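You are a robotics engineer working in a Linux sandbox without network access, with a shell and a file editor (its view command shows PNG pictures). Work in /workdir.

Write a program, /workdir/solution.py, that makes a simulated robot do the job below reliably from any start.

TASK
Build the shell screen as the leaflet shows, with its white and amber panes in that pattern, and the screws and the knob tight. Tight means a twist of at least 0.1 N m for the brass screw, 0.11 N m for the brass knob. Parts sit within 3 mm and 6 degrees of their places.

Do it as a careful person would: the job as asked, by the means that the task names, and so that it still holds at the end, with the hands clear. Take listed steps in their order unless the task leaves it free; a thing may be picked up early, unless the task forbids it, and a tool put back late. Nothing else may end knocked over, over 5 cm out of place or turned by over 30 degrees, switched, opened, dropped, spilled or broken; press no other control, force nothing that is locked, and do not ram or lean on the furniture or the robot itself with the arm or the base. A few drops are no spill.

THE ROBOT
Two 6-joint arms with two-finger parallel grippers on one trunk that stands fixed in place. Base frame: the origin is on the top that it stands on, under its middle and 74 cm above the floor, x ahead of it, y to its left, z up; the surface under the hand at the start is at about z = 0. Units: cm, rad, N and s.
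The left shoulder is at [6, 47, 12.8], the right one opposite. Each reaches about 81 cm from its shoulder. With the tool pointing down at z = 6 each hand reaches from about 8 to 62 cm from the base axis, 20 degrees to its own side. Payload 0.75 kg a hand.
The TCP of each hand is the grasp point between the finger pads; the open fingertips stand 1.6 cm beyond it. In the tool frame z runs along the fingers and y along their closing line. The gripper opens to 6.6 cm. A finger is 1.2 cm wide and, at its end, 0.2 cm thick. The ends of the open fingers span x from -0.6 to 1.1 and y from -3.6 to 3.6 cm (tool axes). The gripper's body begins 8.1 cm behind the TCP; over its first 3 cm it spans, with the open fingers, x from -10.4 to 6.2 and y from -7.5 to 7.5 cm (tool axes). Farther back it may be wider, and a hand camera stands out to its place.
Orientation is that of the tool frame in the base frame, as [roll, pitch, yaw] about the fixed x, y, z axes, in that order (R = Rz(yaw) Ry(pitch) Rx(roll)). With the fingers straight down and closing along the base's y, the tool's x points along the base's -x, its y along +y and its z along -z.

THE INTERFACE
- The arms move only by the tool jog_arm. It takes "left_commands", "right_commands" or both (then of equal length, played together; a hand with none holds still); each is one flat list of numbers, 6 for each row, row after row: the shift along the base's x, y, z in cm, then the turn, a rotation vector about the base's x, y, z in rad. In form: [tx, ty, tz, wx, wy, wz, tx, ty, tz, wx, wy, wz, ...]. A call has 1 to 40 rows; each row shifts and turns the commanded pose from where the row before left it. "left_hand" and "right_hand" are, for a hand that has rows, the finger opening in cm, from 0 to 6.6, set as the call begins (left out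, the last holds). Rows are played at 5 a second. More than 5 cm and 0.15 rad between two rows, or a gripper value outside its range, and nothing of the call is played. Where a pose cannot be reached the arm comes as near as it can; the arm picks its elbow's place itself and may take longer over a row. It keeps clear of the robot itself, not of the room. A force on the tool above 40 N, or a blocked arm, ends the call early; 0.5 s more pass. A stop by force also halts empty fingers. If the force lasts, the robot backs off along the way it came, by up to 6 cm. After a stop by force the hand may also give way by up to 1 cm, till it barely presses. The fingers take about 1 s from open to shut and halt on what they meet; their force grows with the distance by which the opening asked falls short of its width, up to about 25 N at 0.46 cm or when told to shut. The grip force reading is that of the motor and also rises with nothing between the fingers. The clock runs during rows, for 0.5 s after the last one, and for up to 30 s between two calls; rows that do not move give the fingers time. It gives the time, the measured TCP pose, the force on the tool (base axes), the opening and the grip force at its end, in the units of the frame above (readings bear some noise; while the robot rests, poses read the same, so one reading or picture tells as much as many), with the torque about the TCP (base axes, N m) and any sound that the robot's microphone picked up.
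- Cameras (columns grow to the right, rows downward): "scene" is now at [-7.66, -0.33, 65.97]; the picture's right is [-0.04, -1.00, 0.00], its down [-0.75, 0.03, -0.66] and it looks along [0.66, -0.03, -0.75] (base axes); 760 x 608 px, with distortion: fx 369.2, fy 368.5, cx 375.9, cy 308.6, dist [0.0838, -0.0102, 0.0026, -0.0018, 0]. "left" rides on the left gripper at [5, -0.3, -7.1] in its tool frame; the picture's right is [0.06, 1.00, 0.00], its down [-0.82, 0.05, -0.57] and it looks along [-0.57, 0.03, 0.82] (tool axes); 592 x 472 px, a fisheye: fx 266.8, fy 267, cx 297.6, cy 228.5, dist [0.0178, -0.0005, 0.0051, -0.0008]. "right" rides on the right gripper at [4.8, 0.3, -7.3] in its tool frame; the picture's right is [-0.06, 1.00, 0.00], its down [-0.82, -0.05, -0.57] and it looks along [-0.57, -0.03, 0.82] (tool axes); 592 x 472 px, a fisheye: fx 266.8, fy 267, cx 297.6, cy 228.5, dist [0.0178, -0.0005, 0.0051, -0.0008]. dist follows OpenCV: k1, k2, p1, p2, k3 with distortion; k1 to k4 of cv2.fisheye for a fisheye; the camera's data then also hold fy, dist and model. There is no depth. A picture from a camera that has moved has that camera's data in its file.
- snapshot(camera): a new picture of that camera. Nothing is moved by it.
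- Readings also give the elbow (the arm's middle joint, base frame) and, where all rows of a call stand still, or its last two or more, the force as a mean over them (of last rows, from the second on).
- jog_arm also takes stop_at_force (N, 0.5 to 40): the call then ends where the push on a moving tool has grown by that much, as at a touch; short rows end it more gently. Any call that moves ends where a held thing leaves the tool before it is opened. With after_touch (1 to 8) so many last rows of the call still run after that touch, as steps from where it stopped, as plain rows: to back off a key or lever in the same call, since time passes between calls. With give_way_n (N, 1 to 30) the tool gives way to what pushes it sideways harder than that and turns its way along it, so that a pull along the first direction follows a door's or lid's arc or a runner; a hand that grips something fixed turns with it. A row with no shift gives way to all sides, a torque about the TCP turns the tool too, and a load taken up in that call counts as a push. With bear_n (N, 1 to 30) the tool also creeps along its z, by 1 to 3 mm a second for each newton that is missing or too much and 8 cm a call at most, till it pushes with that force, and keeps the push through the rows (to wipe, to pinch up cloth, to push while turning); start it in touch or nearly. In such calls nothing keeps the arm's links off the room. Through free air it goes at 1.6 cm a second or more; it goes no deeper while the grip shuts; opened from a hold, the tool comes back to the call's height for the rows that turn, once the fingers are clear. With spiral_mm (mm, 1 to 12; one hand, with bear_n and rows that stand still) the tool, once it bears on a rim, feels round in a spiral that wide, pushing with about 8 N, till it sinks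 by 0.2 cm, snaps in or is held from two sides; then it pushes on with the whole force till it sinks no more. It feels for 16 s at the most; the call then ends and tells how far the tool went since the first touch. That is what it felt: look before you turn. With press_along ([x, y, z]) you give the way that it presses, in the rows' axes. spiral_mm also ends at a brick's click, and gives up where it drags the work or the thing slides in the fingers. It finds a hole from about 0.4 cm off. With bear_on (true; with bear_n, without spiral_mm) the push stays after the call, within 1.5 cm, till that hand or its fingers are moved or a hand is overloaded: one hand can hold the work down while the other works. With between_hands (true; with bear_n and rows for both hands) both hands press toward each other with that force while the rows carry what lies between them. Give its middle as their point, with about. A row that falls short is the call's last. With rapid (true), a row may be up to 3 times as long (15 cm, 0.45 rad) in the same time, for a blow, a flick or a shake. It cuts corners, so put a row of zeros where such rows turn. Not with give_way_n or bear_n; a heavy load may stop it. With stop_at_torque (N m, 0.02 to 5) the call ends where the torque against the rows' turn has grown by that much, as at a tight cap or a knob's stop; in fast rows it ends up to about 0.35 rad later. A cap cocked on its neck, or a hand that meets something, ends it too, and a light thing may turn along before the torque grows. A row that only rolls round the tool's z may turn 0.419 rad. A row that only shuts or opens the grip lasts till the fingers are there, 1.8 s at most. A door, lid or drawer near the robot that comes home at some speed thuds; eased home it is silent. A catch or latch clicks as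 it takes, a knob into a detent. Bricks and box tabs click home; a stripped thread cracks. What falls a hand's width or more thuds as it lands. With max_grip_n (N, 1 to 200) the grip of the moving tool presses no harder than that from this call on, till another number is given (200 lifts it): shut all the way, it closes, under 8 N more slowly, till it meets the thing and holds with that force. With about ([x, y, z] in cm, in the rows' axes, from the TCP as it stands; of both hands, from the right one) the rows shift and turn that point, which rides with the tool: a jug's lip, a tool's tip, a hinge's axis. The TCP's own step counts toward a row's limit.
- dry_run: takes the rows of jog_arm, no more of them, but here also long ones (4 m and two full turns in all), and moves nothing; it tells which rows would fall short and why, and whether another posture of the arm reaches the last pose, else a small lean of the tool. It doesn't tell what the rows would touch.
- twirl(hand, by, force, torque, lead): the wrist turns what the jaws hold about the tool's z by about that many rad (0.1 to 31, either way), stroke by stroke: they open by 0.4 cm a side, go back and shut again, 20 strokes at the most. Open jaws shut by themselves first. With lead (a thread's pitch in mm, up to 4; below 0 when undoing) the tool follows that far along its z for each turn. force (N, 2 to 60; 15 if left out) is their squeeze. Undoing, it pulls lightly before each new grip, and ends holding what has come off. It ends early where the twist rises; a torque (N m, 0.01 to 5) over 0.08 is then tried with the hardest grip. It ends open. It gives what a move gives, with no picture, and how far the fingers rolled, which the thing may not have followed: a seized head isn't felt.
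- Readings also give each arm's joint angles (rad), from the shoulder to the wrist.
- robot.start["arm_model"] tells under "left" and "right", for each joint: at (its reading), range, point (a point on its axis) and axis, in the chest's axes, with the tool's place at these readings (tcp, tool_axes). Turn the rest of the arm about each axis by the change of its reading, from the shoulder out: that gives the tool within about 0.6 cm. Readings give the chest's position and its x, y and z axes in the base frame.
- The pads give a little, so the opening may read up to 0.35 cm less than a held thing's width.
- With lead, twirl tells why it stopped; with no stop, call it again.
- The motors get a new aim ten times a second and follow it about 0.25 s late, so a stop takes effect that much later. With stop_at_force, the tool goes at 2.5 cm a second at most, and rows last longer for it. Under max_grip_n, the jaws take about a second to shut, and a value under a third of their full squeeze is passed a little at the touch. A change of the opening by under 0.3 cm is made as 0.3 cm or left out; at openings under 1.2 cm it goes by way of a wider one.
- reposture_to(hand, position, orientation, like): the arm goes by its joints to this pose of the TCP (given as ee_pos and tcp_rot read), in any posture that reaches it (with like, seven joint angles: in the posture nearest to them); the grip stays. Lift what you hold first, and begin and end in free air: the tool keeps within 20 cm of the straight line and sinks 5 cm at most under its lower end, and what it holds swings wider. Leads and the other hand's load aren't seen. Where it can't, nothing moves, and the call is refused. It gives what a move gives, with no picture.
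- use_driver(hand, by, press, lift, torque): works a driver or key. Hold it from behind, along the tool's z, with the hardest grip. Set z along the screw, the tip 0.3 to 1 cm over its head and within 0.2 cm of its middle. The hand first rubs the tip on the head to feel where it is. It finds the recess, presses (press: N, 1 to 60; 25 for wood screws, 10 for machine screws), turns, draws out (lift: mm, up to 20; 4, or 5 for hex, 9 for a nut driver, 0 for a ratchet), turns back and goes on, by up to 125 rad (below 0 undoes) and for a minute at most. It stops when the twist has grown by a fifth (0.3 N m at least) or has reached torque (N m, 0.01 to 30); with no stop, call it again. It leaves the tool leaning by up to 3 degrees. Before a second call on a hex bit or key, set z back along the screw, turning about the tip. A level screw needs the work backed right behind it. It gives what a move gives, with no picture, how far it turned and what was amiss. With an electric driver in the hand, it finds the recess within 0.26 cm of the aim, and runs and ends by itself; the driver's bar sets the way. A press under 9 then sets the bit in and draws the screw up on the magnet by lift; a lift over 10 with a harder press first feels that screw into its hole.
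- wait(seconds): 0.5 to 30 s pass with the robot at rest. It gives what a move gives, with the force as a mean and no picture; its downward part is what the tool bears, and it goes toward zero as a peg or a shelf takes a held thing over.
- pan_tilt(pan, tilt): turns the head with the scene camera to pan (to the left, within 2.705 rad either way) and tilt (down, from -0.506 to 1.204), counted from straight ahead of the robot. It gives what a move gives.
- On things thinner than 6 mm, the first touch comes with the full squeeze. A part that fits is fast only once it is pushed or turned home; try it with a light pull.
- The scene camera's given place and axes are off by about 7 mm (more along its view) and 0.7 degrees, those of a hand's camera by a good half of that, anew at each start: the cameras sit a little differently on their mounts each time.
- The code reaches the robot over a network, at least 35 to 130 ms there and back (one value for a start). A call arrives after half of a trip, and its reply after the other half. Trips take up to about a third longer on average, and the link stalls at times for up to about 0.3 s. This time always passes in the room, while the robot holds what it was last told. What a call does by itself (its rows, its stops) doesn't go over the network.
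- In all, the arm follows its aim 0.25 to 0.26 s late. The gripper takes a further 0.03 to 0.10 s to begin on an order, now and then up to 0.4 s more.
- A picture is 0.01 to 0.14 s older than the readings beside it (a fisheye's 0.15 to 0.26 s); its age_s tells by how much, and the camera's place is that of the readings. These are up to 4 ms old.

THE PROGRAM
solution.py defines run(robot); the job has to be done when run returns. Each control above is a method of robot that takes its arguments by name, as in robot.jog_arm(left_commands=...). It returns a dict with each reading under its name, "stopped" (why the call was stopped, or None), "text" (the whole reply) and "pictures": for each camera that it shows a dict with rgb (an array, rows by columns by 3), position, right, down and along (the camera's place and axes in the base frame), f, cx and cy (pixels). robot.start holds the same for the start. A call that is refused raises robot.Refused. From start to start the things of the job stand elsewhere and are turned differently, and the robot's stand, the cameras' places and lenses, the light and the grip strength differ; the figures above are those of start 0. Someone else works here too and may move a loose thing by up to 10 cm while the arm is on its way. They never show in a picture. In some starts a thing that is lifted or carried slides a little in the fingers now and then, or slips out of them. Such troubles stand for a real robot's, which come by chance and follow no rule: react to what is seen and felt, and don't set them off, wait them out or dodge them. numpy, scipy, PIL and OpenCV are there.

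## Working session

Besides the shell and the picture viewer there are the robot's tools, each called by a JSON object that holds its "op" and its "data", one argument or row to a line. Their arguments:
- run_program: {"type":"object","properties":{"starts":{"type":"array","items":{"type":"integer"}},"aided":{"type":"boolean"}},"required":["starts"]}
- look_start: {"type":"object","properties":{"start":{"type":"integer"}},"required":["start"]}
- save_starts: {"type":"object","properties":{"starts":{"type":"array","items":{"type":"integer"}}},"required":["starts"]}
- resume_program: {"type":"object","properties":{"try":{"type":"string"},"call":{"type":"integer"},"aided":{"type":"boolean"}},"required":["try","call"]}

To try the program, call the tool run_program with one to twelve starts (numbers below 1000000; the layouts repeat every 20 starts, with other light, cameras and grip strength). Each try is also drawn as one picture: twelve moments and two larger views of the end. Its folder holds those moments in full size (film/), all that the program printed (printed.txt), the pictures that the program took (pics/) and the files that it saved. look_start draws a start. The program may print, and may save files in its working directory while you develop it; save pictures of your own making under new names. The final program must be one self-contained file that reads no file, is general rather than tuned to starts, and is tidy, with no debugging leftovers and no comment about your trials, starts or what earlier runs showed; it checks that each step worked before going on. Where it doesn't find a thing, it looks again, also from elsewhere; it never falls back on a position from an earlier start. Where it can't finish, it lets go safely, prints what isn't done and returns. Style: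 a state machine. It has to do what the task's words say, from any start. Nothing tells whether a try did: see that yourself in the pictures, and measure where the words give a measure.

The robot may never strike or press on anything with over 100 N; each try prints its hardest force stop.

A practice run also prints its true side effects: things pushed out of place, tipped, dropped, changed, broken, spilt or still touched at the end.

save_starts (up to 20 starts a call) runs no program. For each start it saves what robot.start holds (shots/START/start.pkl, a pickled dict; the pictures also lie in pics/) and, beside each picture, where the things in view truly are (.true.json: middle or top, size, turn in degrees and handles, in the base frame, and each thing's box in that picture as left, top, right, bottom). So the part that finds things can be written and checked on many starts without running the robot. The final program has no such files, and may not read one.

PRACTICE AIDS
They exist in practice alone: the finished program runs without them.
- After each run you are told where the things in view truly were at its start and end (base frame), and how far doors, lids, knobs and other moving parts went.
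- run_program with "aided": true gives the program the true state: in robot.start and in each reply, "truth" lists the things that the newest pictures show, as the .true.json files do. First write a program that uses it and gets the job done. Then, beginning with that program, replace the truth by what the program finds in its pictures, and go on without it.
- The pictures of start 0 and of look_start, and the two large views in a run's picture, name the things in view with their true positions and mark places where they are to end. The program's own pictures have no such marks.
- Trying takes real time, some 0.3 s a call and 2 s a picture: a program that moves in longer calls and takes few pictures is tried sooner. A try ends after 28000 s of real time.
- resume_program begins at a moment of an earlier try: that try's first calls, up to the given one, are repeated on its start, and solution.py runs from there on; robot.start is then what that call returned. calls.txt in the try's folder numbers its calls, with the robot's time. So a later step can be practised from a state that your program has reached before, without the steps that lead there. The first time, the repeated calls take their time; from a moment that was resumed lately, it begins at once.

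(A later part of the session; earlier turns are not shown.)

```bash
cd /workdir && cat src/b_vision.py
```

```text
# ---------------------------------------------------------------------------------------------
# Vision
# ---------------------------------------------------------------------------------------------

TABLE_COLOUR = np.array([150, 183, 153], np.float32)

Outline = namedtuple("Outline", "points tangents normals materials upness free")
Fit = namedtuple("Fit", "pose covariance score")
Footprint = namedtuple("Footprint", "length width height material")


def above(value, threshold, softness):
    return 0.5 + 0.5 * np.tanh((value - threshold) / (2 * softness))


def likeness(rgb, material):
    """How much colours look like a material, from 0 to 1."""
    r, g, b = np.moveaxis(rgb, -1, 0)
    red, yellow = (r - g) / (r + g + 16), (g - b) / (g + b + 16)
    if material == WOOD:
        return above(red, 0.19, 0.035)
    if material == PINE:
        return above(red, 0.015, 0.012) * above(0.19, red, 0.02) * above(yellow, 0.12, 0.03) * above(g, 55, 10)
    if material == BRASS:
        return above(yellow, 0.27, 0.04) * above(0.26, red, 0.03)
    if material == AMBER:
        return above(yellow, 0.33, 0.04) * above(0.32, red, 0.03)
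    if material == WHITE:
        return above(0.16, yellow, 0.025) * above(red, -0.04, 0.015) * above(g, 85, 12)
    if material == BLACK:
        return above(75, rgb.max(-1), 10) * above(0.25, np.abs(red), 0.04)
    if material == TABLE:
        return above(-0.05, red, 0.01)
    if material == HANDLE:
        return np.maximum(likeness(rgb, BRASS), likeness(rgb, BLACK))
    return np.ones_like(r)


def sample(image, pixels):
    """An image's values at fractional pixels."""
    flat = pixels.reshape(-1, 2).astype(np.float32)
    rows = np.r_[flat, np.zeros((-len(flat) % 1024, 2), np.float32)].reshape(-1, 1024, 2)
    values = cv2.remap(image, rows, None, cv2.INTER_LINEAR, borderMode=cv2.BORDER_REPLICATE)
    return values.reshape((-1,) + image.shape[2:])[:len(flat)].reshape(pixels.shape[:-1] + image.shape[2:])


def camera_pose(picture):
    matrix = pose(*picture["position"])
    matrix[:3, :3] = Rotation.from_matrix(np.c_[picture["right"], picture["down"], picture["along"]]).as_matrix()
    return matrix


class View:
    """A picture, balanced on the table's colour, with its lens and its camera's pose."""

    IMAGE_CIRCLE = 292

    def __init__(self, picture, camera):
        self.camera = camera
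        self.fisheye = picture["model"] == "fisheye"
        self.focal = np.array([picture["f"], picture["fy"]])
        self.centre = np.array([picture["cx"], picture["cy"]])
        self.distortion = np.array(picture["dist"], float)
        self.rgb = picture["rgb"].astype(np.float32)
        r, g, b = np.moveaxis(self.rgb, -1, 0)
        table = (g > 1.06 * r) & (g < 1.7 * r) & (g > b) & (g > 70)
        if table.mean() > 0.005:
            self.rgb *= TABLE_COLOUR / np.median(self.rgb[table], 0)
        self.hidden = np.pad(np.zeros(np.subtract(r.shape, 12), np.uint8), 6, constant_values=1)
        if self.fisheye:
            rows, columns = np.indices(r.shape)
            self.hidden[np.hypot(columns - self.centre[0], rows - self.centre[1]) > self.IMAGE_CIRCLE] = 1

    def _bend(self, x, y):
        """The lens's distortion of ideal image coordinates."""
        k, r2 = self.distortion, x * x + y * y
        if self.fisheye:
            scale = 1 + r2 * (k[0] + r2 * (k[1] + r2 * (k[2] + r2 * k[3])))
            return np.stack([x * scale, y * scale], -1)
        scale = 1 + r2 * (k[0] + r2 * (k[1] + r2 * k[4]))
        return np.stack([x * scale + 2 * k[2] * x * y + k[3] * (r2 + 2 * x * x),
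                         y * scale + 2 * k[3] * x * y + k[2] * (r2 + 2 * y * y)], -1)

    def project(self, points):
        x, y, z = np.moveaxis(carry(inverse(self.camera), points), -1, 0)
        radius = np.hypot(x, y) + 1e-9
        scale = (np.minimum(np.arctan2(radius, z), 1.6) / radius if self.fisheye
                 else 1 / np.maximum(z, radius / 2))
        return self.centre + self.focal * self._bend(x * scale, y * scale)

    def rays(self, pixels):
        wanted = (pixels - self.centre) / self.focal
        ideal = wanted.copy()
        for _ in range(10):
            ideal += wanted - self._bend(ideal[..., 0], ideal[..., 1])
        radius = np.linalg.norm(ideal, axis=-1, keepdims=True) + 1e-9
        angle = radius if self.fisheye else np.arctan(radius)
        return np.concatenate([ideal / radius * np.sin(angle), np.cos(angle)], -1) @ self.camera[:3, :3].T

    def hide(self, corners, margin=3):
        """Leaves out what lies behind a convex body."""
        shares = np.linspace(0, 1, 6)[:, None, None, None]
        pixels = self.project((corners[:, None] * shares + corners * (1 - shares)).reshape(-1, 3))
        hull = cv2.convexHull(pixels.round().astype(np.int32))
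        cv2.fillConvexPoly(self.hidden, hull, 1)
        cv2.polylines(self.hidden, [hull], True, 1, 2 * margin + 1)

    def shows(self, pixels):
        return sample(self.hidden, pixels) == 0

    def across(self, place, points, tangents):
        """Where edge points appear, and the normals of their edges there."""
        pixels = self.project(carry(place, points))
        along = self.project(carry(place, points + 0.01 * tangents)) - pixels
        return pixels, along[:, ::-1] * [-1, 1] / (np.linalg.norm(along, axis=1, keepdims=True) + 1e-12)

    def sensitivity(self, place, points, normals):
        """How far edge points move across their edges for each part of a twist of the pose."""
        points_here = carry(place, points)
        pixels = self.project(points_here)
        shift = np.stack([((self.project(points_here + 1e-3 * axis) - pixels) * normals).sum(1) / 1e-3
                          for axis in place[:3, :3].T], -1)
        return np.c_[shift, np.cross(points, shift)]


def outline(view, shape, place, others=(), spacing=2.5):
    """The edge points of a shape that a view shows, with what lies on their two sides."""
    eye = view.camera[:3, 3]
    facing = np.einsum("nij,nj->ni", shape.faces, carry(inverse(place), eye) - shape.points) > 0
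    smooth = (shape.faces[:, 0] * shape.faces[:, 1]).sum(1) > 0.8
    pixels, normals = view.across(place, shape.points, shape.tangents)
    index = np.flatnonzero(facing.any(1) & ~(smooth & facing.all(1)))
    steps = np.minimum(np.linalg.norm(np.diff(pixels[index], axis=0, prepend=0), axis=1), spacing)
    index = index[(np.diff(np.cumsum(steps) // spacing, prepend=-1) > 0)]
    index = index[view.shows(pixels[index])]
    probes = pixels[index] + np.array([-0.05, 0.05, -2, 2])[:, None, None] * normals[index]
    depth, materials, faces = (np.reshape(a, (4, len(index)) + a.shape[1:])
                               for a in cast(eye, view.rays(probes.reshape(-1, 2)), [(shape, place), *others]))

    def alike(a, b):
        return (materials[a] == materials[b]) & ((materials[a] == NOTHING) | ((faces[a] * faces[b]).sum(1) > 0.8))

    beyond = depth[:2] - np.linalg.norm(carry(place, shape.points[index]) - eye, axis=1)
    keep = (np.abs(beyond.min(0)) < 0.08) & (~alike(0, 1) | (beyond.max(0) > 1.0))
    return Outline(shape.points[index][keep], shape.tangents[index][keep], normals[index][keep],
                   materials[:2].T[keep], faces[:2, :, 2].T[keep], (alike(0, 2) & alike(1, 3))[keep])


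def silhouettes(view, edges, materials):
    """For each material: its likeness map, the edge points that bound it, and their outward normals."""
    for material in materials:
        inside = edges.materials == material
        bounds = inside.sum(1) == 1
        if bounds.any():
            outward = edges.normals[bounds] * np.where(inside[bounds, :1], 1, -1)
            yield likeness(view.rgb, material), edges.points[bounds], outward


def align_colours(view, groups, guess, covariance):
    """The pose, among random ones about a guess, whose silhouettes suit the colours best."""
    random = np.random.default_rng(0)
    count = sum(len(points) for _, points, _ in groups)
    slopes = np.concatenate([view.sensitivity(guess, points, outward) for _, points, outward in groups])
    prior = np.linalg.inv(covariance)
    tries = np.r_[np.zeros((1, 6)), random.multivariate_normal(np.zeros(6), covariance, 2000)]
    for blur in (5, 3, 2, 1.3):
        turns = Rotation.from_rotvec(tries[:, 3:]).as_matrix().transpose(0, 2, 1)
        scores = -0.004 * np.einsum("ki,ij,kj->k", tries, prior, tries)
        for image, points, outward in groups:
            soft = cv2.GaussianBlur(image, (0, 0), 0.6 * blur)
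            pixels = view.project(carry(guess, points @ turns + tries[:, None, :3]))
            inside, outside = sample(soft, pixels - blur * outward), sample(soft, pixels + blur * outward)
            scores += (inside * (1 - outside)).sum(1) / count
        best = tries[np.argsort(-scores)[:24]]
        scatter = np.linalg.inv(4 * prior + slopes.T @ slopes / count / (0.45 * blur) ** 2)
        tries = np.r_[best, np.repeat(best, 30, 0) + random.multivariate_normal(np.zeros(6), scatter, 720)]
    return guess @ twist(best[0])


def measure_edges(view, edges, place, reach):
    """The picture's edge nearest to each model edge: its pixel, its normal and its quality."""
    pixels, normals = view.across(place, edges.points, edges.tangents)
    offsets = np.arange(-reach - 2, reach + 2.01, 0.5)
    line = pixels[:, None] + offsets[:, None] * normals[:, None]
    colours = np.mean([sample(view.rgb, line + k * normals[:, None, ::-1] * [1, -1]) for k in (-1, 0, 1)], 0)
    sides, offsets = (colours[:, :-8], colours[:, 8:]), offsets[4:-4]
    contrast = np.linalg.norm(colours[:, 6:-2] - colours[:, 2:-6], axis=2)
    quality = contrast / (contrast + 20)
    for side in (0, 1):
        for material in set(edges.materials[:, side]) - {NOTHING, HOLE}:
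            here = edges.materials[:, side] == material
            quality[here] *= 0.15 + 0.85 * likeness(sides[side][here], material)
            here &= edges.materials[:, 1 - side] == NOTHING
            quality[here] *= 1 - 0.7 * likeness(sides[1 - side][here], material)
    light = np.where(edges.materials == HOLE, -2, edges.upness)
    shaded = (edges.materials[:, 0] == edges.materials[:, 1]) | (edges.materials == HOLE).any(1)
    brighter = (shaded * (light[:, 1] - light[:, 0]))[:, None]
    quality *= (np.abs(brighter) < 0.5) | ((sides[1] - sides[0]).sum(2) * brighter > 0)
    peaks = quality[:, 1:-1] * (contrast[:, 1:-1] >= contrast[:, :-2]) * (contrast[:, 1:-1] > contrast[:, 2:])
    best = (peaks * np.exp(-(offsets[1:-1] / reach) ** 2)).argmax(1)
    rows = np.arange(len(best))
    left, middle, right = (contrast[rows, best + k] for k in range(3))
    found = offsets[best + 1] + 0.25 * np.clip((left - right) / np.minimum(left - 2 * middle + right, -1e-6), -1, 1)
    return pixels + found[:, None] * normals, normals, peaks[rows, best]


def align_edges(view, edges, place, guess, covariance):
    """Refines a pose until its edges lie on the picture's. The score is the share that does."""
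    prior = np.linalg.inv(covariance)
    for reach in (4, 3, 2):
        targets, normals, quality = measure_edges(view, edges, place, reach)
        for _ in range(4):
            slopes = view.sensitivity(place, edges.points, normals)
            misses = ((targets - view.project(carry(place, edges.points))) * normals).sum(1)
            weights = quality * np.where(edges.free, 1, 0.3) / (1 + (misses / (0.3 * reach)) ** 2)
            information = prior + slopes.T @ (slopes * weights[:, None])
            pull = slopes.T @ (weights * misses) - prior @ untwist(inverse(guess) @ place)
            place = place @ twist(np.linalg.solve(information, pull))
    telling = np.where(edges.materials[:, 0] != edges.materials[:, 1], 1, 0.2)
    score = np.average((np.abs(misses) < 1) * np.minimum(quality / 0.3, 1), weights=telling)
    return Fit(place, np.linalg.inv(information), score)


def fit(view, shape, guess, covariance, others=()):
    """Fits a shape to a view. The covariance is that of a twist in the guess's own axes."""
    materials = {material for _, material in shape.pieces} - {HOLE}
    groups = list(silhouettes(view, outline(view, shape, guess, others, spacing=5), materials))
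    if sum(len(points) for _, points, _ in groups) < 5:
        return Fit(guess, covariance, 0.0)
    starts = (align_colours(view, groups, guess, covariance), guess)
    outlines = [(outline(view, shape, start, others), start) for start in starts]
    fits = [align_edges(view, edges, start, guess, covariance) for edges, start in outlines if len(edges.points) >= 10]

    def merit(found):
        off = untwist(inverse(guess) @ found.pose)
        return found.score - 0.01 * off @ np.linalg.solve(covariance, off)

    return max(fits, key=merit, default=Fit(guess, covariance, 0.0))


def best_fit(view, shape, guesses, covariance, others=()):
    return max((fit(view, shape, guess, covariance, others) for guess in guesses), key=lambda each: each.score)


def scan(view, footprint, floor, area, count):
    """Poses in an area (x0, x1, y0, y1) where a low block may stand, the likeliest first."""
    cell = 0.25
    length, width, height, material = footprint
    x, y = np.meshgrid(np.arange(area[0], area[1], cell), np.arange(area[2], area[3], cell))
    pixels = view.project(np.stack([x, y, np.full_like(x, floor + 0.6 * height)], -1))
    plan = sample(likeness(view.rgb, material), pixels) * view.shows(pixels)
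    margin = 0.3 + 0.45 * height
    radius = np.ceil((np.hypot(length, width) / 2 + margin + 1.5) / cell)
    kx, ky = np.meshgrid(*[np.arange(-radius, radius + 1) * cell] * 2)
    yaws, scores = np.radians(np.arange(-90, 90, 4)), []
    for yaw in yaws:
        outside = np.maximum(np.abs(kx * np.cos(yaw) + ky * np.sin(yaw)) - length / 2,
                             np.abs(ky * np.cos(yaw) - kx * np.sin(yaw)) - width / 2)
        body, ring = above(0, outside, 0.1), above(outside, margin, 0.1) * above(margin + 0.8, outside, 0.1)
        scores.append(cv2.filter2D(plan, -1, body / body.sum() - 1.5 * ring / ring.sum()))
    best, turns = np.max(scores, 0), yaws[np.argmax(scores, 0)]
    found = []
    while len(found) < count and best.max() > 0.15:
        peak = np.unravel_index(best.argmax(), best.shape)
        found.append(pose(x[peak], y[peak], floor, turns[peak]))
        best[np.hypot(x - x[peak], y - y[peak]) < max(length, width) / 2 + 0.5] = 0
    return found
```

```bash
cd /workdir && cat src/c_arm.py
```

```text
# ---------------------------------------------------------------------------------------------
# Arms
# ---------------------------------------------------------------------------------------------

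JOINTS = [0, 1, 3, 4, 5, 6]
WAIST, SHOULDER, ELBOW, FOREARM, WRIST, ROLL = range(6)
WIDE_OPEN = 6.6
FULL_GRIP = 200
ROLL_RANGE = 2.85


class Kinematics:
    """An arm's chain of joints, from the model that the robot gives."""

    STRAIGHT_ELBOW = 0.24
    LEAST_ELBOW = 0.36

    def __init__(self, model, chest):
        self.rest = np.array(model["at"])[JOINTS]
        self.limits = np.array(model["range"])[JOINTS] + [0.08, -0.08]
        self.limits[2, 0] = self.LEAST_ELBOW
        self.points = np.array(model["point"])[JOINTS] + chest
        axes = np.array(model["axis"])[JOINTS]
        self.axes = axes / np.linalg.norm(axes, axis=1, keepdims=True)
        self.tool = pose(*np.add(model["tcp"], chest))
        self.tool[:3, :3] = Rotation.from_matrix(np.transpose(model["tool_axes"])).as_matrix()

    def forward(self, joints):
        """The tool's pose, and the joints' twists in base axes as columns."""
        chain, twists = np.eye(4), []
        turns = Rotation.from_rotvec(self.axes * (joints - self.rest)[:, None]).as_matrix()
        for point, axis, turn in zip(self.points, self.axes, turns):
            link = np.eye(4)
            link[:3, :3], link[:3, 3] = turn, point - turn @ point
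            twists.append(np.r_[carry(chain, point), chain[:3, :3] @ axis])
            chain = chain @ link
        points, axes = np.hsplit(np.array(twists), 2)
        return chain @ self.tool, np.c_[np.cross(points, axes), axes].T

    def solve(self, goal, seed):
        """The joint angles near a seed that come closest to a pose."""
        joints, weights = np.array(seed, float), np.array([1, 1, 1, 20, 20, 20])
        for _ in range(40):
            tool, twists = self.forward(joints)
            miss = gap(goal, tool) * weights
            if np.abs(miss).max() < 1e-3:
                break
            jacobian = adjoint(pose(*-tool[:3, 3])) @ twists * weights[:, None]
            step = np.linalg.solve(jacobian.T @ jacobian + 0.05 * np.eye(6), jacobian.T @ miss)
            joints += step * min(1, 0.3 / np.abs(step).max())
        return joints

    def reaches(self, goal):
        joints = wrap(self.solve(goal, self.rest))
        within = np.all((joints > self.limits[:, 0]) & (joints < self.limits[:, 1]))
        return within and np.abs(gap(goal, self.forward(joints)[0])).max() < 0.02


class Arm:
    """Moves one arm to true poses. It allows for the joints' offsets, sag and friction."""

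    SLACK = np.array([0.6, 1.5, 1.5, 1, 1, 2]) * 1e-3
    LEARNING = 0.4

    def __init__(self, robot, side):
        start = robot.start
        self.robot, self.side = robot, side
        self.sign = 1 if side == "left" else -1
        self.shoulder = np.array([6, 47 * self.sign])
        self.chain = Kinematics(start["arm_model"][side], start["chest position"])
        self._read(start)
        self._guess_aim()
        self.offsets = np.zeros(6)
        self.mount = self.given_mount = inverse(self.tool) @ camera_pose(start["pictures"][side])

    def _read(self, reply):
        read = pose(*reply[f"{self.side}_ee_pos"])
        read[:3, :3] = Rotation.from_euler("xyz", reply[f"{self.side}_tcp_rot"]).as_matrix()
        self.joints = self.chain.solve(read, np.array(reply[f"{self.side}_joint angles"])[JOINTS])
        self.width = reply[f"{self.side}_gripper_width"]

    def _guess_aim(self):
        """Takes the arm to be commanded to stay where it is. The next move tells how true that was."""
        self.aim = self.chain.forward(self.joints - self._sag_and_friction(self.joints)[0])[0]
        self.learning = 1

    @property
    def tool(self):
        """Where the tool truly is."""
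        return self.chain.forward(self.joints + self.offsets)[0]

    def bearing(self, place):
        """The direction from the shoulder to a place."""
        return np.arctan2(*(place[:2, 3] - self.shoulder)[::-1])

    def leaning(self, goal, point=(0, 0, 0)):
        """A pose, leant outwards about a point of the tool as far as it takes to come within reach."""
        pivot = pose(*carry(goal, point), self.bearing(goal))
        leant = (pivot @ twist([0, 0, 0, 0, -lean, 0]) @ inverse(pivot) @ goal for lean in np.arange(0, 0.3, 0.015))
        return next(filter(self.chain.reaches, leant), goal)

    def _jog(self, aims, width=None, **options):
        """Plays aims, one a row. Tells why the robot stopped early, if it did."""
        rows = list(map(gap, aims, [self.aim, *aims]))
        if width is not None:
            options[f"{self.side}_hand"] = float(width)
        reply = self.robot.jog_arm(**{f"{self.side}_commands": np.ravel(rows).tolist()}, **options)
        self._read(reply)
        self.aim = aims[-1]
        short = "out of reach" in reply["text"]
        if reply["stopped"] or short:
            self._guess_aim()
        if short:
            raise Trouble(f"the {self.side} arm fell short")
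        return reply["stopped"]

    def _sag_and_friction(self, joints):
        """How far each joint hangs from its aim in a posture, and how far it trails when it moves."""
        lever = np.linalg.norm(self.chain.forward(joints)[0][:2, 3] - self.shoulder)
        return np.array([[0, 0.5 * lever, 12, 0, 0, 0], [2.2, 5 + 0.29 * lever, 5.2, 1.8, 3.7, 2.6]]) * 1e-3

    def _play(self, postures, width=None, touching=False):
        """Plays joint readings, one a row. At the end the lead is taken off, or the joints would creep on."""
        resting, joints, ways, aims = self.chain.solve(self.aim, self.joints), self.joints, np.zeros(6), []
        for posture in postures:
            moving = np.abs(posture - joints) > self.SLACK
            ways = np.where(moving, np.sign(posture - joints), ways)
            joints = np.where(moving, posture, joints)
            sag, friction = self._sag_and_friction(joints)
            resting = np.where(ways == 0, resting, joints - sag)
            aims.append(resting + ways * friction)
        aims += [aims[-1]] * (3 if width is None else max(3, 5 - len(aims))) + [resting]
        aims = [self.aim] + [self.chain.forward(aim)[0] for aim in aims]
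        rows = []
        for start, row in zip(aims, map(gap, aims[1:], aims)):
            parts = int(max(np.linalg.norm(row[:3]) / 4.8, np.linalg.norm(row[3:]) / 0.145)) + 1
            rows += [nudged(start, row * (part + 1) / parts) for part in range(parts)]
        for first in range(0, len(rows), 40):
            if why := self._jog(rows[first:first + 40], width):
                raise Trouble(f"the {self.side} arm was stopped: {why}")
        if not touching:
            self.aim = self.chain.forward(resting - self.learning * (joints - self.joints) * (ways != 0))[0]
            self.learning = self.LEARNING

    def follow(self, path, **options):
        """Plays true poses, one a row. The option touching says that something may hold the tool back."""
        postures = list(itertools.accumulate(path, lambda seed, goal: self.chain.solve(goal, seed),
                                             initial=self.joints + self.offsets))
        stretched = min(posture[ELBOW] for posture in postures) < self.chain.STRAIGHT_ELBOW
        if stretched or np.abs(gap(path[-1], self.chain.forward(postures[-1])[0])).max() > 0.05:
            raise Trouble(f"the {self.side} arm cannot reach that far")
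        self._play(postures[1:] - self.offsets, **options)

    def bend_elbow(self):
        """Gets the arm out of a full stretch, from which a straight way may not lead back. The tool rises a little."""
        if self.joints[ELBOW] < self.chain.LEAST_ELBOW:
            joints = self.joints + (0.6 - self.joints[ELBOW]) * np.array([0, -0.8, 1, 0, -0.3, 0])
            goal = self.chain.forward(joints)[0]
            self._read(self.robot.reposture_to(
                hand=self.side, position=goal[:3, 3].tolist(), like=np.insert(joints, 2, 0).tolist(),
                orientation=Rotation.from_matrix(goal[:3, :3]).as_euler("xyz").tolist()))
            self._guess_aim()

    def _slopes(self, point):
        """Where a point of the tool is, and how each joint moves it."""
        tool, twists = self.chain.forward(self.joints + self.offsets)
        here = carry(tool, point)
        return here, (adjoint(pose(*-here)) @ twists)[:3]

    def line_up(self, point, target, height, tolerance=0.06):
        """Brings a point of the tool so high over a target that the shoulder alone lets it down there.

        The elbow, which sticks and slips the most, stays still.
        """
        for _ in range(8):
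            here, slopes = self._slopes(point)
            change = np.zeros(6)
            change[[WAIST, SHOULDER, WRIST]] = np.linalg.solve(slopes[:, [WAIST, SHOULDER, WRIST]], target - here)
            change[SHOULDER] += height / slopes[2, SHOULDER]
            change *= np.linalg.norm(slopes * change, axis=0) > np.array([1, 4, 0, 0, 1, 0]) * tolerance
            if not change.any():
                break
            self._play([self.joints + change])

    def dip(self, depth):
        """Lets the tool down, or up, by the shoulder alone."""
        change = np.eye(6)[SHOULDER] * -depth / self._slopes((0, 0, 0))[1][2, SHOULDER]
        self._play([self.joints + share * change for share in np.linspace(0.25, 1, 4)], touching=depth > 0)

    def _glide(self, start, goal, step):
        """Poses on the straight way to a goal, with a soft start and end. The wrist never winds up."""
        first, last = (np.r_[end[:3, 3], untwist(pose(yaw=-self.bearing(end)) @ end @ DOWNWARD)[3:]]
                       for end in (start, goal))
        turn = max(np.linalg.norm((last - first)[3:]), np.linalg.norm(gap(goal, start)[3:]))
        count = int(np.ceil(1.25 * max(np.linalg.norm((last - first)[:3]) / step, turn / 0.13) + 0.01))
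        speeds = np.minimum(np.minimum(np.arange(1, count + 1), np.arange(count, 0, -1)), 1 + count / 5)
        for six in first + np.outer(np.cumsum(speeds) / speeds.sum(), last - first):
            yield pose(*six[:3], self.bearing(twist(six))) @ twist([0, 0, 0, *six[3:]]) @ DOWNWARD

    def move(self, *goals, step=3.0, **options):
        legs = zip((self.tool, *goals), goals)
        self.follow([target for start, goal in legs for target in self._glide(start, goal, step)], **options)

    def settle(self, goal, point=(0, 0, 0), sideways=0.08, upward=0.3):
        """Nudges the tool until a point of it is this near to its place in the goal."""
        for _ in range(5):
            miss = carry(goal, point) - carry(self.tool, point)
            turn = np.linalg.norm(gap(goal, self.tool)[3:])
            if np.hypot(*miss[:2]) < sideways and abs(miss[2]) < upward and turn < 0.02:
                return
            self.move(goal, step=0.6)
        if (carry(self.tool, point) - carry(goal, point))[2] > upward + 0.2:
            raise Trouble(f"something is under the {self.side} hand")

    def grip(self, width, force=FULL_GRIP):
        self._jog([self.aim] * 7, width, max_grip_n=force)

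    def roll(self, to, step, point=(0, 0, 0), **options):
        """Rolls the wrist to an angle, about a point of the tool. Tells whether a twist stopped it."""
        angles = np.linspace(0, to - self.joints[ROLL], min(40, int(abs(to - self.joints[ROLL]) / step) + 1) + 1)
        aims = [self.aim @ pose(*point, angle) @ inverse(pose(*point)) for angle in angles[1:]]
        why = self._jog((aims + aims[-1:] * 3)[:40], **options)
        if why and "torque" not in why and "left the tool" not in why:
            raise Trouble(f"the {self.side} arm was stopped: {why}")
        return bool(why) and "torque" in why

    def snapshot(self):
        picture = self.robot.snapshot(camera=self.side)["pictures"][self.side]
        self.joints = self.chain.solve(camera_pose(picture) @ inverse(self.given_mount), self.joints)
        return View(picture, self.tool @ self.mount)

    def hide_fingers(self, view):
        for hull in FINGER_HULLS:
            for side in (1, -1):
                view.hide(carry(self.tool, (hull + [0, self.width / 2, 0]) * [1, side, 1]))

    def look(self):
        """A view from the hand, without its own fingers."""
        view = self.snapshot()
        self.hide_fingers(view)
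        return view

    def fit_fingers(self, covariance):
        """Corrects the camera's place on the hand by the fingers' outline. Gives the doubt that is left."""
        view, tool = self.snapshot(), self.tool
        corners = [(FINGER_OUTLINE + [0, self.width / 2, 0]) * [1, side, 1] for side in (1, -1)]
        strewn = [(a + share * (b - a), side * (b - a) / np.linalg.norm(b - a))
                  for side, finger in zip((1, -1), corners)
                  for a, b, count in zip(finger, finger[1:], (14, 20, 10, 50))
                  for share in np.linspace(0.06, 0.94, count)]
        points, tangents = map(np.array, zip(*strewn))
        edges = Outline(points, tangents, view.across(tool, points, tangents)[1],
                        np.tile([BLACK, NOTHING], (len(points), 1)), np.zeros((len(points), 2)),
                        np.ones(len(points), bool))
        rough = align_colours(view, list(silhouettes(view, edges, [BLACK])), tool, covariance)
        found = align_edges(view, edges, rough, tool, covariance)
        if found.score < 0.6:
            raise Trouble(f"the {self.side} camera does not make out its fingers")
        self.mount = inverse(found.pose) @ view.camera
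        return found.covariance


class Calibration:
    """A Kalman filter over the arms' joint offsets, the three cameras' mounts and the frame's pose."""

    BLOCKS = {"left": 0, "right": 12, "scene": 24, "frame": 30}
    JOINT_ERRORS = np.array([0.025, 0.015, 0.02, 0.055, 0.04, 0.04])

    def __init__(self, robot, arms):
        self.robot, self.arms = robot, arms
        for arm in arms.values():
            arm.offsets, arm.mount = np.zeros(6), arm.given_mount
        self.head = camera_pose(robot.start["pictures"]["scene"])
        self.frame = np.eye(4)
        arm_doubt = spread(*self.JOINT_ERRORS, *np.zeros(6))
        self.doubt = block_diag(arm_doubt, arm_doubt, spread(0.5, 0.5, 0.8, 0.012, 0.012, 0.012), np.zeros((6, 6)))

    def _block(self, name, skip=0):
        return slice(self.BLOCKS[name] + skip, self.BLOCKS[name] + skip + 6)

    def _reset(self, block, covariance):
        self.doubt[block, :] = self.doubt[:, block] = 0
        self.doubt[block, block] = covariance

    def set_mount(self, arm, covariance):
        """Takes over the doubt that the fit of an arm's fingers has left."""
        to_camera = adjoint(inverse(arm.mount))
        self._reset(self._block(arm.side, 6), to_camera @ covariance @ to_camera.T)

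    def set_frame(self, place, shift, turn):
        """The frame stands flat on the table, within about this shift and turn of a place."""
        self.frame = pose(*place[:2, 3], 0, heading(place))
        self._reset(self._block("frame"), spread(shift, shift, 0.02, 0.001, 0.001, turn))

    def loosen_frame(self, shift, turn):
        """The frame may have been nudged by about this much."""
        self.doubt[self._block("frame"), self._block("frame")] += spread(shift, shift, 0, 0, 0, turn)

    def turn_frame_round(self):
        """Swaps the names of the frame's two like ends."""
        self.frame = self.frame @ HALF_TURN
        swap = block_diag(np.eye(self.BLOCKS["frame"]), adjoint(HALF_TURN))
        self.doubt = swap @ self.doubt @ swap.T

    def overview(self):
        return View(self.robot.snapshot(camera="scene")["pictures"]["scene"], self.head)

    def sight_frame(self, view, shape, arm=None, others=(), least_score=0.6):
        """Fits the frame in a view of the head or of an arm. A good fit corrects everything."""
        effects = np.zeros((6, len(self.doubt)))
        if arm is None:
            effects[:, self._block("scene")] = adjoint(view.camera)
        else:
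            joints = self._block(arm.side)
            self.doubt[joints, joints] += spread(*0.025 * self.JOINT_ERRORS)
            effects[:, joints] = arm.chain.forward(arm.joints + arm.offsets)[1]
            effects[:, self._block(arm.side, 6)] = adjoint(view.camera)
        effects = -adjoint(inverse(self.frame)) @ effects
        effects[:, self._block("frame")] = np.eye(6)
        prior = effects @ self.doubt @ effects.T + spread(0.01, 0.01, 0.01, 0.0005, 0.0005, 0.0005)
        found = fit(view, shape, self.frame, prior, others)
        if found.score < least_score:
            return False
        gain = self.doubt @ effects.T @ np.linalg.inv(prior)
        self.doubt -= gain @ (prior - found.covariance) @ gain.T
        seen = inverse(view.camera) @ found.pose
        for _ in range(3):
            self._correct(gain @ untwist(inverse(self.frame) @ view.camera @ seen))
            view.camera = self.head if arm is None else arm.tool @ arm.mount
        return True

    def _correct(self, change):
        """Applies a change. The filter is linear, so a large one leaves some doubt behind."""
        for arm in self.arms.values():
            arm.offsets = arm.offsets + change[self._block(arm.side)]
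            arm.mount = arm.mount @ twist(change[self._block(arm.side, 6)])
        self.head = self.head @ twist(change[self._block("scene")])
        self.frame = self.frame @ twist(change[self._block("frame")])
        self.doubt += spread(*0.08 * change)
```

```bash
cd /workdir && cat src/dev.py src/x2.py src/x9.py tmp/x9a.py; cat tmp/sum.sh; cat tmp/fv.py; cat tmp/refit.py; ls runs | tail -30
```

```text
# ============================ DEV ONLY ============================
import pickle as _pk, time as _time, traceback as _tb, base64 as _b64, zlib as _zl
np.set_printoptions(precision=2, suppress=True, linewidth=200)
_LAST = []; _LOG = []; _TRUTH = {}; _N = [0]; _FITS = []; _T0 = _time.time()
def P(m):
    e = Rotation.from_matrix(m[:3, :3]).as_euler('xyz', degrees=True)
    return f"({m[0,3]:.2f},{m[1,3]:.2f},{m[2,3]:.2f}|{e[0]:.1f},{e[1]:.1f},{e[2]:.1f})"
def H(m): return P(m @ DOWNWARD)
def D(d): return f"[{d[0]:.2f} {d[1]:.2f} {d[2]:.2f}|{np.degrees(d[3]):.1f} {np.degrees(d[4]):.1f} {np.degrees(d[5]):.1f}]"
class _Spy:
    def __init__(s, robot): s._r = robot; s.start = robot.start; s.Refused = robot.Refused; s.last = robot.start
    def __getattr__(s, name):
        f = getattr(s._r, name)
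        def call(**kw):
            r = f(**kw); _N[0] += 1
            if name != 'snapshot' and name != 'dry_run':
                s.last = r
                extra = [l for l in r['text'].split('\n') if not l.startswith(('left', 'right', 'time_s', 'chest', 'head pan'))]
                extra = [l for l in extra if not l.startswith('stops so far') and l != r['stopped']]
                if extra or r['stopped']: print('   #%d' % _N[0], name, 'STOP' if r['stopped'] else '', (r['stopped'] or '')[:110], ' / '.join(extra)[:300])
            if r.get('truth'): _TRUTH['t'] = r['truth']
            return r
        return call
_fit0, _align0, _view0, _follow0 = fit, align_edges, View.__init__, Arm.follow
_Rec = namedtuple('_Rec', 'n picture marks camera')
def _vinit(s, picture, camera):
    _view0(s, picture, camera); s.n = _N[0]; s.marks = []; _FITS.append(_Rec(s.n, dict(picture, rgb=cv2.imencode('.png', picture['rgb'])[1]), s.marks, camera))
View.__init__ = _vinit
def align_edges(view, edges, place, guess, covariance):
    f = _align0(view, edges, place, guess, covariance)
    view.marks.append((None, view.project(carry(f.pose, edges.points)).astype(np.float32), f.score)); _LAST.append((f, view.marks[-1]))
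    return f
def fit(view, shape, guess, covariance, others=()):
    _LAST.clear(); f = _fit0(view, shape, guess, covariance, others)
    drop = [id(m) for g, m in _LAST if g is not f]; view.marks[:] = [m for m in view.marks if id(m) not in drop]
    name = next((k for k, v in globals().items() if v is shape.pieces or (isinstance(v, Stand) and v.shape is shape)), None) or getattr(shape, 'name', len(shape.pieces))
    if view.fisheye or _VERB: print(f'   #{view.n} fit {name} score {f.score:.2f} at {P(f.pose)} moved {D(untwist(inverse(guess) @ f.pose))} sd {D(np.sqrt(np.diag(f.covariance)))}')
    _LOG.append(dict(n=view.n, camera=view.camera.copy(), hidden=np.packbits(view.hidden), name=name, shape=(shape.pieces, getattr(shape, 'cover', ())), guess=guess, cov=covariance, others=[(s.pieces, getattr(s, 'cover', ()), p) for s, p in others], pose=f.pose, score=f.score))
    return f
_shape0 = Shape.__init__
def _sinit(s, pieces, cover=()): _shape0(s, pieces, cover); s.cover = cover
Shape.__init__ = _sinit
_VERB = 0
def _follow(s, path, **kw):
    try: _follow0(s, path, **kw)
    finally:
        r = s.robot.last
        print(f"   #{_N[0]} {s.side} -> {H(path[-1])} err {D(gap(s.tool, path[-1]))} F {r[s.side + '_ft_force']} w {s.width} {'T' if kw.get('touching') else ''}")
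Arm.follow = _follow
def _tr(name):
    return [(t['centre'], t['yaw'], t['tilt']) for t in _TRUTH.get('t', []) if name in t['name']]
def _tz(arm):
    r = arm.robot.last
    return -Rotation.from_euler('xyz', r[arm.side + '_tcp_rot']).as_matrix()[:, 2] @ r[arm.side + '_torque']
def _after(cls, name, show):
    f = getattr(cls, name)
    def g(s, *a, **kw):
        n = _N[0]; r = f(s, *a, **kw); print(f'   #{_N[0]} {name}', show(s, a, kw, r, _N[0] - n)); return r
    setattr(cls, name, g)
def _foot(j):
    m = inverse(j.seat) @ j.arm.tool @ j.held
    return f"foot {m[0,3]:.2f} {m[1,3]:.2f} {j.foot() - j.kind.entry:.2f} rot {np.degrees(untwist(m)[3:])} held {j.held[:3, 3]} {_tr(j.kind.name.replace('screwdriver', 'screw')) if j.kind.twist else ''}"
_after(Job, 'sight_both', lambda j, a, kw, r, n: _foot(j))
_after(Job, 'aim', lambda j, a, kw, r, n: f'{np.array(a[0])} calls {n} ' + _foot(j))
_after(Job, "find_held", lambda j, a, kw, r, n: f"held {P(DOWNWARD @ j.held)} " + (str(_tr("driver")) if j.kind is SCREWDRIVER else ""))
_after(Job, 'choose_berths', lambda j, a, kw, r, n: {k: P(v) for k, v in j.berths.items()})
_after(Job, 'drive', lambda j, a, kw, r, n: f'{r} ' + _foot(j))
_after(Arm, 'dip', lambda s, a, kw, r, n: f"{a[0]:.2f} {H(s.tool)} F {s.robot.last[s.side + '_ft_force']}")
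_after(Arm, 'grip', lambda s, a, kw, r, n: f"{a} w {s.width} force {s.robot.last[s.side + '_grip_force']}")
_after(Arm, 'roll', lambda s, a, kw, r, n: f"{a[:2]} {kw} -> {r} at {s.joints[ROLL]:.2f} Tz {_tz(s):.3f} {H(s.tool)} w {s.width} {_tr('screw') + _tr('knob') if a[0] < 0 else ''}")
_ff0 = Arm.fit_fingers
def _ff(s, c):
    try: return _ff0(s, c)
    finally: print('   fingers', s.side, 'score %.2f' % _FITS[-1].marks[-1][2], D(untwist(inverse(s.given_mount) @ s.mount)))
Arm.fit_fingers = _ff
def _dump():
    pics = {}
    for v in _FITS:
        pics[v.n] = dict(v.picture, marks=v.marks, camera=v.camera)
    _pk.dump((pics, _LOG), open('fits.pkl', 'wb'))
    print('calls', _N[0], 'real', round(_time.time() - _T0))
def _pool(name): return [next(s.kind for s in LEAFLET if s.kind.name == name), *LIES[name], DRIVER_BY_SHAFT]
def _state(job):
    for a in job.arms.values(): a.robot = None
    r = job.robot; job.robot = job.world.robot = None
    cls = (Job, Arm, Calibration, Kinematics, Shape)
    def enc(o):
        if isinstance(o, cls): return ('obj', type(o).__name__, {k: enc(v) for k, v in vars(o).items() if not (type(o) is Calibration and k == 'arms')})
        if isinstance(o, Kind):
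            pool = _pool(o.name)
            return ('kind', o.name, next(i for i, k in enumerate(pool) if k.grip is o.grip), o.side, [k.stand is o.stand for k in pool].count(True) == 0, o is job.step.kind)
        if isinstance(o, dict): return {k: enc(v) for k, v in o.items()}
        if type(o) in (list, tuple): return type(o)(enc(v) for v in o)
        if isinstance(o, Enum): return ('enum', o.name)
        return o
    b = _pk.dumps(enc(job))
    job.robot = job.world.robot = r
    for a in job.arms.values(): a.robot = r
    return b
def _restore(b, robot):
    def dec(o):
        if type(o) is tuple and o and isinstance(o[0], str) and o[0] == 'obj':
            x = object.__new__(globals()[o[1]]); x.__dict__.update({k: dec(v) for k, v in o[2].items()}); return x
        if type(o) is tuple and o and isinstance(o[0], str) and o[0] == 'enum': return State[o[1]]
        if type(o) is tuple and o and isinstance(o[0], str) and o[0] == 'kind':
            k = _pool(o[1])[o[2]]
            return k if o[5] else k._replace(side=o[3], stand=Stand(k.stand.footprint) if o[4] else k.stand)
        if isinstance(o, dict): return {k: dec(v) for k, v in o.items()}
        if type(o) in (list, tuple): return type(o)(dec(v) for v in o)
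        return o
    job = dec(_pk.loads(b)); job.robot = job.world.robot = robot; job.world.arms = job.arms
    for a in job.arms.values(): a.robot = robot
    if not hasattr(job, 'kind'): job.kind, job.lean = job.step.kind, np.eye(4)
    return job
_STATES = {}
def _wrap_state(name):
    f = getattr(Job, name)
    def g(job):
        if job.done >= _UNTIL: return State.DONE
        _STATES[_N[0]] = (name, _state(job))
        print(f'== #{_N[0]} t={job.robot.last["time_s"]:.0f} {name.upper()} step {job.done} {LEAFLET[min(job.done, len(LEAFLET) - 1)].kind.name} frame {P(job.world.frame)}')
        return f(job)
    setattr(Job, name, g)
for _s in State:
    if hasattr(Job, _s.name.lower()): _wrap_state(_s.name.lower())
def run(robot):
    robot = _Spy(robot)
    try:
        if _RESUME:
            _N[0], name, b = _RESUME
            job = _restore(_zl.decompress(_b64.b64decode(b)), robot)
            _after_resume(job)
            job.run(State[name.upper()])
        else: Job(robot).run()
    except Exception: _tb.print_exc(file=__import__('sys').stdout)
    _pk.dump(_STATES, open('states.pkl', 'wb'))
    _dump()
def _after_resume(job): pass
# dev: drop parts on purpose. plan: list of (step index, x, y, foot height, sideways roll)
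_PLANS = {}
_real_carry = Job.carry
def _plan(job): return _PLANS.get(tuple(job.robot.start['left_ee_pos']), [])
def _drop(job, x, y, height, roll, yaw=0.0):
    arm = job.arm
    foot = job.held[:3, 3]
    goal = pose(x, y, height, yaw) @ twist([0, 0, 0, roll, 0, 0]) @ DOWNWARD @ pose(*-foot)
    job.travel(arm, goal, max(job.kind.entry + 2.4 + foot[2], 21))
    arm.grip(job.opening(2.5))
    arm.move(raised(arm.tool, 3))
    job.robot.snapshot(camera='scene')
    print('   DROPPED', job.kind.name, [(t['centre'], t['yaw'], t['tilt']) for t in _TRUTH.get('t', []) if job.kind.name.split()[-1] in t['name'] and job.kind.name.split()[0] in t['name']])
    raise Trouble('dev drop')
def _carry(job):
    plan = _plan(job)
    if plan and plan[0][0] == job.done:
        _drop(job, *plan.pop(0)[1:])
    if _FAKE.get(tuple(job.robot.start['left_ee_pos'])):
        arm = job.arm
        job.travel(arm, hand(2 + 3 * job.done, 26 * arm.sign, 0.6 + job.held[2, 3]), 22)
        job.let_go(State.FIND); job.withdraw(arm)
        job.done += 1; job.kind = job.step.kind; job.setbacks = 0
        return State.PARK if job.done < len(LEAFLET) else State.FINISH
    return _real_carry(job)
Job.carry = _carry
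_FAKE = {}
_after(Job, 'best_lie', lambda j, a, kw, r, n: f"{[l is r[1] for l in LIES[j.kind.name]]} {r[0].score:.2f} {P(r[0].pose)}")
_after(Job, 'clear_lean', lambda j, a, kw, r, n: None if r is None else D(untwist(r)))
_run9 = run
def run(robot):
    global _UNTIL
    key = tuple(robot.start['left_ee_pos'])
    if key in _FAKE: LEAFLET[:] = [LEAFLET[i] for i in _FAKE[key]]
    _UNTIL = _STOP.get(key, _UNTIL)
    _run9(robot)
_STOP = {}
# dev: drop parts on purpose. plan: list of (step index, x, y, foot height, sideways roll)
_PLANS = {}
_real_carry = Job.carry
def _plan(job): return _PLANS.get(tuple(job.robot.start['left_ee_pos']), [])
def _drop(job, x, y, height, roll, yaw=0.0):
    arm = job.arm
    foot = job.held[:3, 3]
    goal = pose(x, y, height, yaw) @ twist([0, 0, 0, roll, 0, 0]) @ DOWNWARD @ pose(*-foot)
    job.travel(arm, goal, max(job.kind.entry + 2.4 + foot[2], 21))
    arm.grip(job.opening(2.5))
    arm.move(raised(arm.tool, 3))
    job.robot.snapshot(camera='scene')
    print('   DROPPED', job.kind.name, [(t['centre'], t['yaw'], t['tilt']) for t in _TRUTH.get('t', []) if job.kind.name.split()[-1] in t['name'] and job.kind.name.split()[0] in t['name']])
    raise Trouble('dev drop')
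def _carry(job):
    plan = _plan(job)
    if plan and plan[0][0] == job.done:
        _drop(job, *plan.pop(0)[1:])
    if _FAKE.get(tuple(job.robot.start['left_ee_pos'])):
        arm = job.arm
        job.travel(arm, hand(2 + 3 * job.done, 26 * arm.sign, 0.6 + job.held[2, 3]), 22)
        job.let_go(State.FIND); job.withdraw(arm)
        job.done += 1; job.kind = job.step.kind; job.setbacks = 0
        return State.PARK if job.done < len(LEAFLET) else State.FINISH
    return _real_carry(job)
Job.carry = _carry
_FAKE = {}
_after(Job, 'best_lie', lambda j, a, kw, r, n: f"{[l is r[1] for l in LIES[j.kind.name]]} {r[0].score:.2f} {P(r[0].pose)}")
_after(Job, 'clear_lean', lambda j, a, kw, r, n: None if r is None else D(untwist(r)))
_run9 = run
def run(robot):
    global _UNTIL
    key = tuple(robot.start['left_ee_pos'])
    if key in _FAKE: LEAFLET[:] = [LEAFLET[i] for i in _FAKE[key]]
    _UNTIL = _STOP.get(key, _UNTIL)
    _run9(robot)
_STOP = {}
_PLANS[(33.73, 10.97, 23.17)] = [(0, 14, 18, 4, 0.2, 0.5), (2, 13, 22, 10, 0.15), (3, 18, 13, 10, -0.15, 0.5)]
_STOP[(33.73, 10.97, 23.17)] = 4
_FAKE[(33.05, 12.77, 23.2)] = [5, 12, 17]
_PLANS[(33.05, 12.77, 23.2)] = [(0, 12, -20, 4, 1.1, 0.4), (1, 14, -18, 8, 0.3), (2, 12, -22, 4.5, 1.25, 0.5)]
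#!/bin/bash
# sum.sh RUN : troubles, sounds, drives
for d in /workdir/runs/$1*; do echo "--- $d $(tail -1 $d/printed.txt)"; grep -nE "^[A-Z_]+:|heard|^Not done|Traceback|Error|STOP" $d/printed.txt | grep -v "torque grew" | cut -c1-170; grep -E " drive " $d/printed.txt | awk '{printf "%s:%s ", $1, $3} END {print ""}'; done
"""fv.py RUN n1 n2 ... [-z zoom] [-c cols] [--raw] [--crop x0,y0,x1,y1 (rotated coords)] : pictures with fits"""
import sys,pickle,glob,cv2,numpy as np,argparse
p=argparse.ArgumentParser();p.add_argument('run');p.add_argument('n',type=int,nargs='+');p.add_argument('-z',type=float,default=1);p.add_argument('-c',type=int,default=3);p.add_argument('--raw',action='store_true');p.add_argument('--both',action='store_true');p.add_argument('--crop');p.add_argument('-g',type=float,default=1);a=p.parse_args()
pics,log=pickle.load(open(glob.glob(f'/workdir/runs/{a.run}*/fits.pkl')[0],'rb'))
out=[]
for n in a.n:
  for raw in ((1,0) if a.both else (a.raw,)):
    q=pics[n]; im=cv2.imdecode(q["rgb"],1).copy(); h,w=im.shape[:2]; fish=q['model']=='fisheye'
    im=(255*(im/255.)**(1/a.g)).astype(np.uint8)
    if fish: im=im[::-1,::-1]
    x0,y0,x1,y1=map(int,a.crop.split(',')) if a.crop else (0,0,w,h)
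    im=cv2.resize(np.ascontiguousarray(im[y0:y1,x0:x1]),None,fx=a.z,fy=a.z,interpolation=cv2.INTER_CUBIC)
    if not raw:
      for g,f,s in q['marks']:
        for pts,c in ((f,(0,255,0) if s>.5 else (255,0,255)),):
            if fish: pts=[w-1,h-1]-pts
            for x,y in ((pts-[x0,y0]+.5)*a.z-.5).round().astype(int): cv2.circle(im,(int(x),int(y)),1 if a.z>2.5 else 0,c,-1)
    cv2.putText(im,str(n),(3,14),0,.5,(0,255,255),1); out.append(im)
H=max(i.shape[0] for i in out);W=max(i.shape[1] for i in out);c=min(a.c,len(out))
M=np.zeros((H*((len(out)+c-1)//c),W*c,3),np.uint8)
for i,im in enumerate(out): M[i//c*H:i//c*H+im.shape[0],i%c*W:i%c*W+im.shape[1]]=im
cv2.imwrite('/workdir/tmp/a.png',M[...,::-1])
"""offline refit helpers"""
import sys,pickle,glob,cv2,numpy as np
sys.path.insert(0,'/workdir')
src='\n'.join(open('/workdir/src/'+f).read() for f in ['a_base.py','b_vision.py','c_arm.py','d_job.py'])
exec(src,globals())
np.set_printoptions(precision=2,suppress=True,linewidth=200)
def D(d): return f"[{d[0]:.2f} {d[1]:.2f} {d[2]:.2f}|{np.degrees(d[3]):.1f} {np.degrees(d[4]):.1f} {np.degrees(d[5]):.1f}]"
def load(run):
    return pickle.load(open(glob.glob(f'/workdir/runs/{run}*/fits.pkl')[0],'rb'))
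def mkview(pics,e,hidden=True):
    q=dict(pics[e['n']]); q['rgb']=cv2.imdecode(q['rgb'],1)
    v=View(q,e['camera'])
    if hidden: v.hidden=np.unpackbits(e['hidden'])[:v.hidden.size].reshape(v.hidden.shape)
    return v
def others(e): return [(Shape(a,b),p) for a,b,p in e['others']]
def draw(v,sets,centre,half=40,z=6,g=1.3,mask=True):
    im=np.clip(v.rgb,0,255); im=(255*(im/255)**(1/g))
    if mask: im=im*np.where(v.hidden[...,None],[1,.7,.7],1)+v.hidden[...,None]*np.array([40,0,0])
    im=np.clip(im,0,255).astype(np.uint8)
    x0,y0=np.round(centre).astype(int)-half
    im=cv2.warpAffine(im,np.array([[z,0,-(x0-.5)*z-.5],[0,z,-(y0-.5)*z-.5]],float),(2*half*z,2*half*z),flags=cv2.INTER_CUBIC)
    for pts,c in sets:
        for x,y in ((pts-[x0,y0]+.5)*z-.5).round().astype(int): cv2.circle(im,(int(x),int(y)),1,c,-1)
    return np.ascontiguousarray(im[::-1,::-1] if v.fisheye else im)
def save(ims,c=3):
    H=max(i.shape[0] for i in ims);W=max(i.shape[1] for i in ims);c=min(c,len(ims))
    M=np.zeros((H*((len(ims)+c-1)//c),W*c,3),np.uint8)
    for i,im in enumerate(ims): M[i//c*H:i//c*H+im.shape[0],i%c*W:i%c*W+im.shape[1]]=im
    cv2.imwrite('/workdir/tmp/a.png',M[...,::-1])
031_start0
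032_start0
033_start1
033_start2
033_start4
033_start6
034_start4
034_start6
034_start8
034_start9
035_start1
035_start3
035_start5
035_start7
036_start1
036_start3
036_start7
037_start3
038_start3
039_start3
040_start22
040_start24
040_start26
040_start30
040_start31
040_start32
041_start0
041_start3
042_start0
042_start3
```

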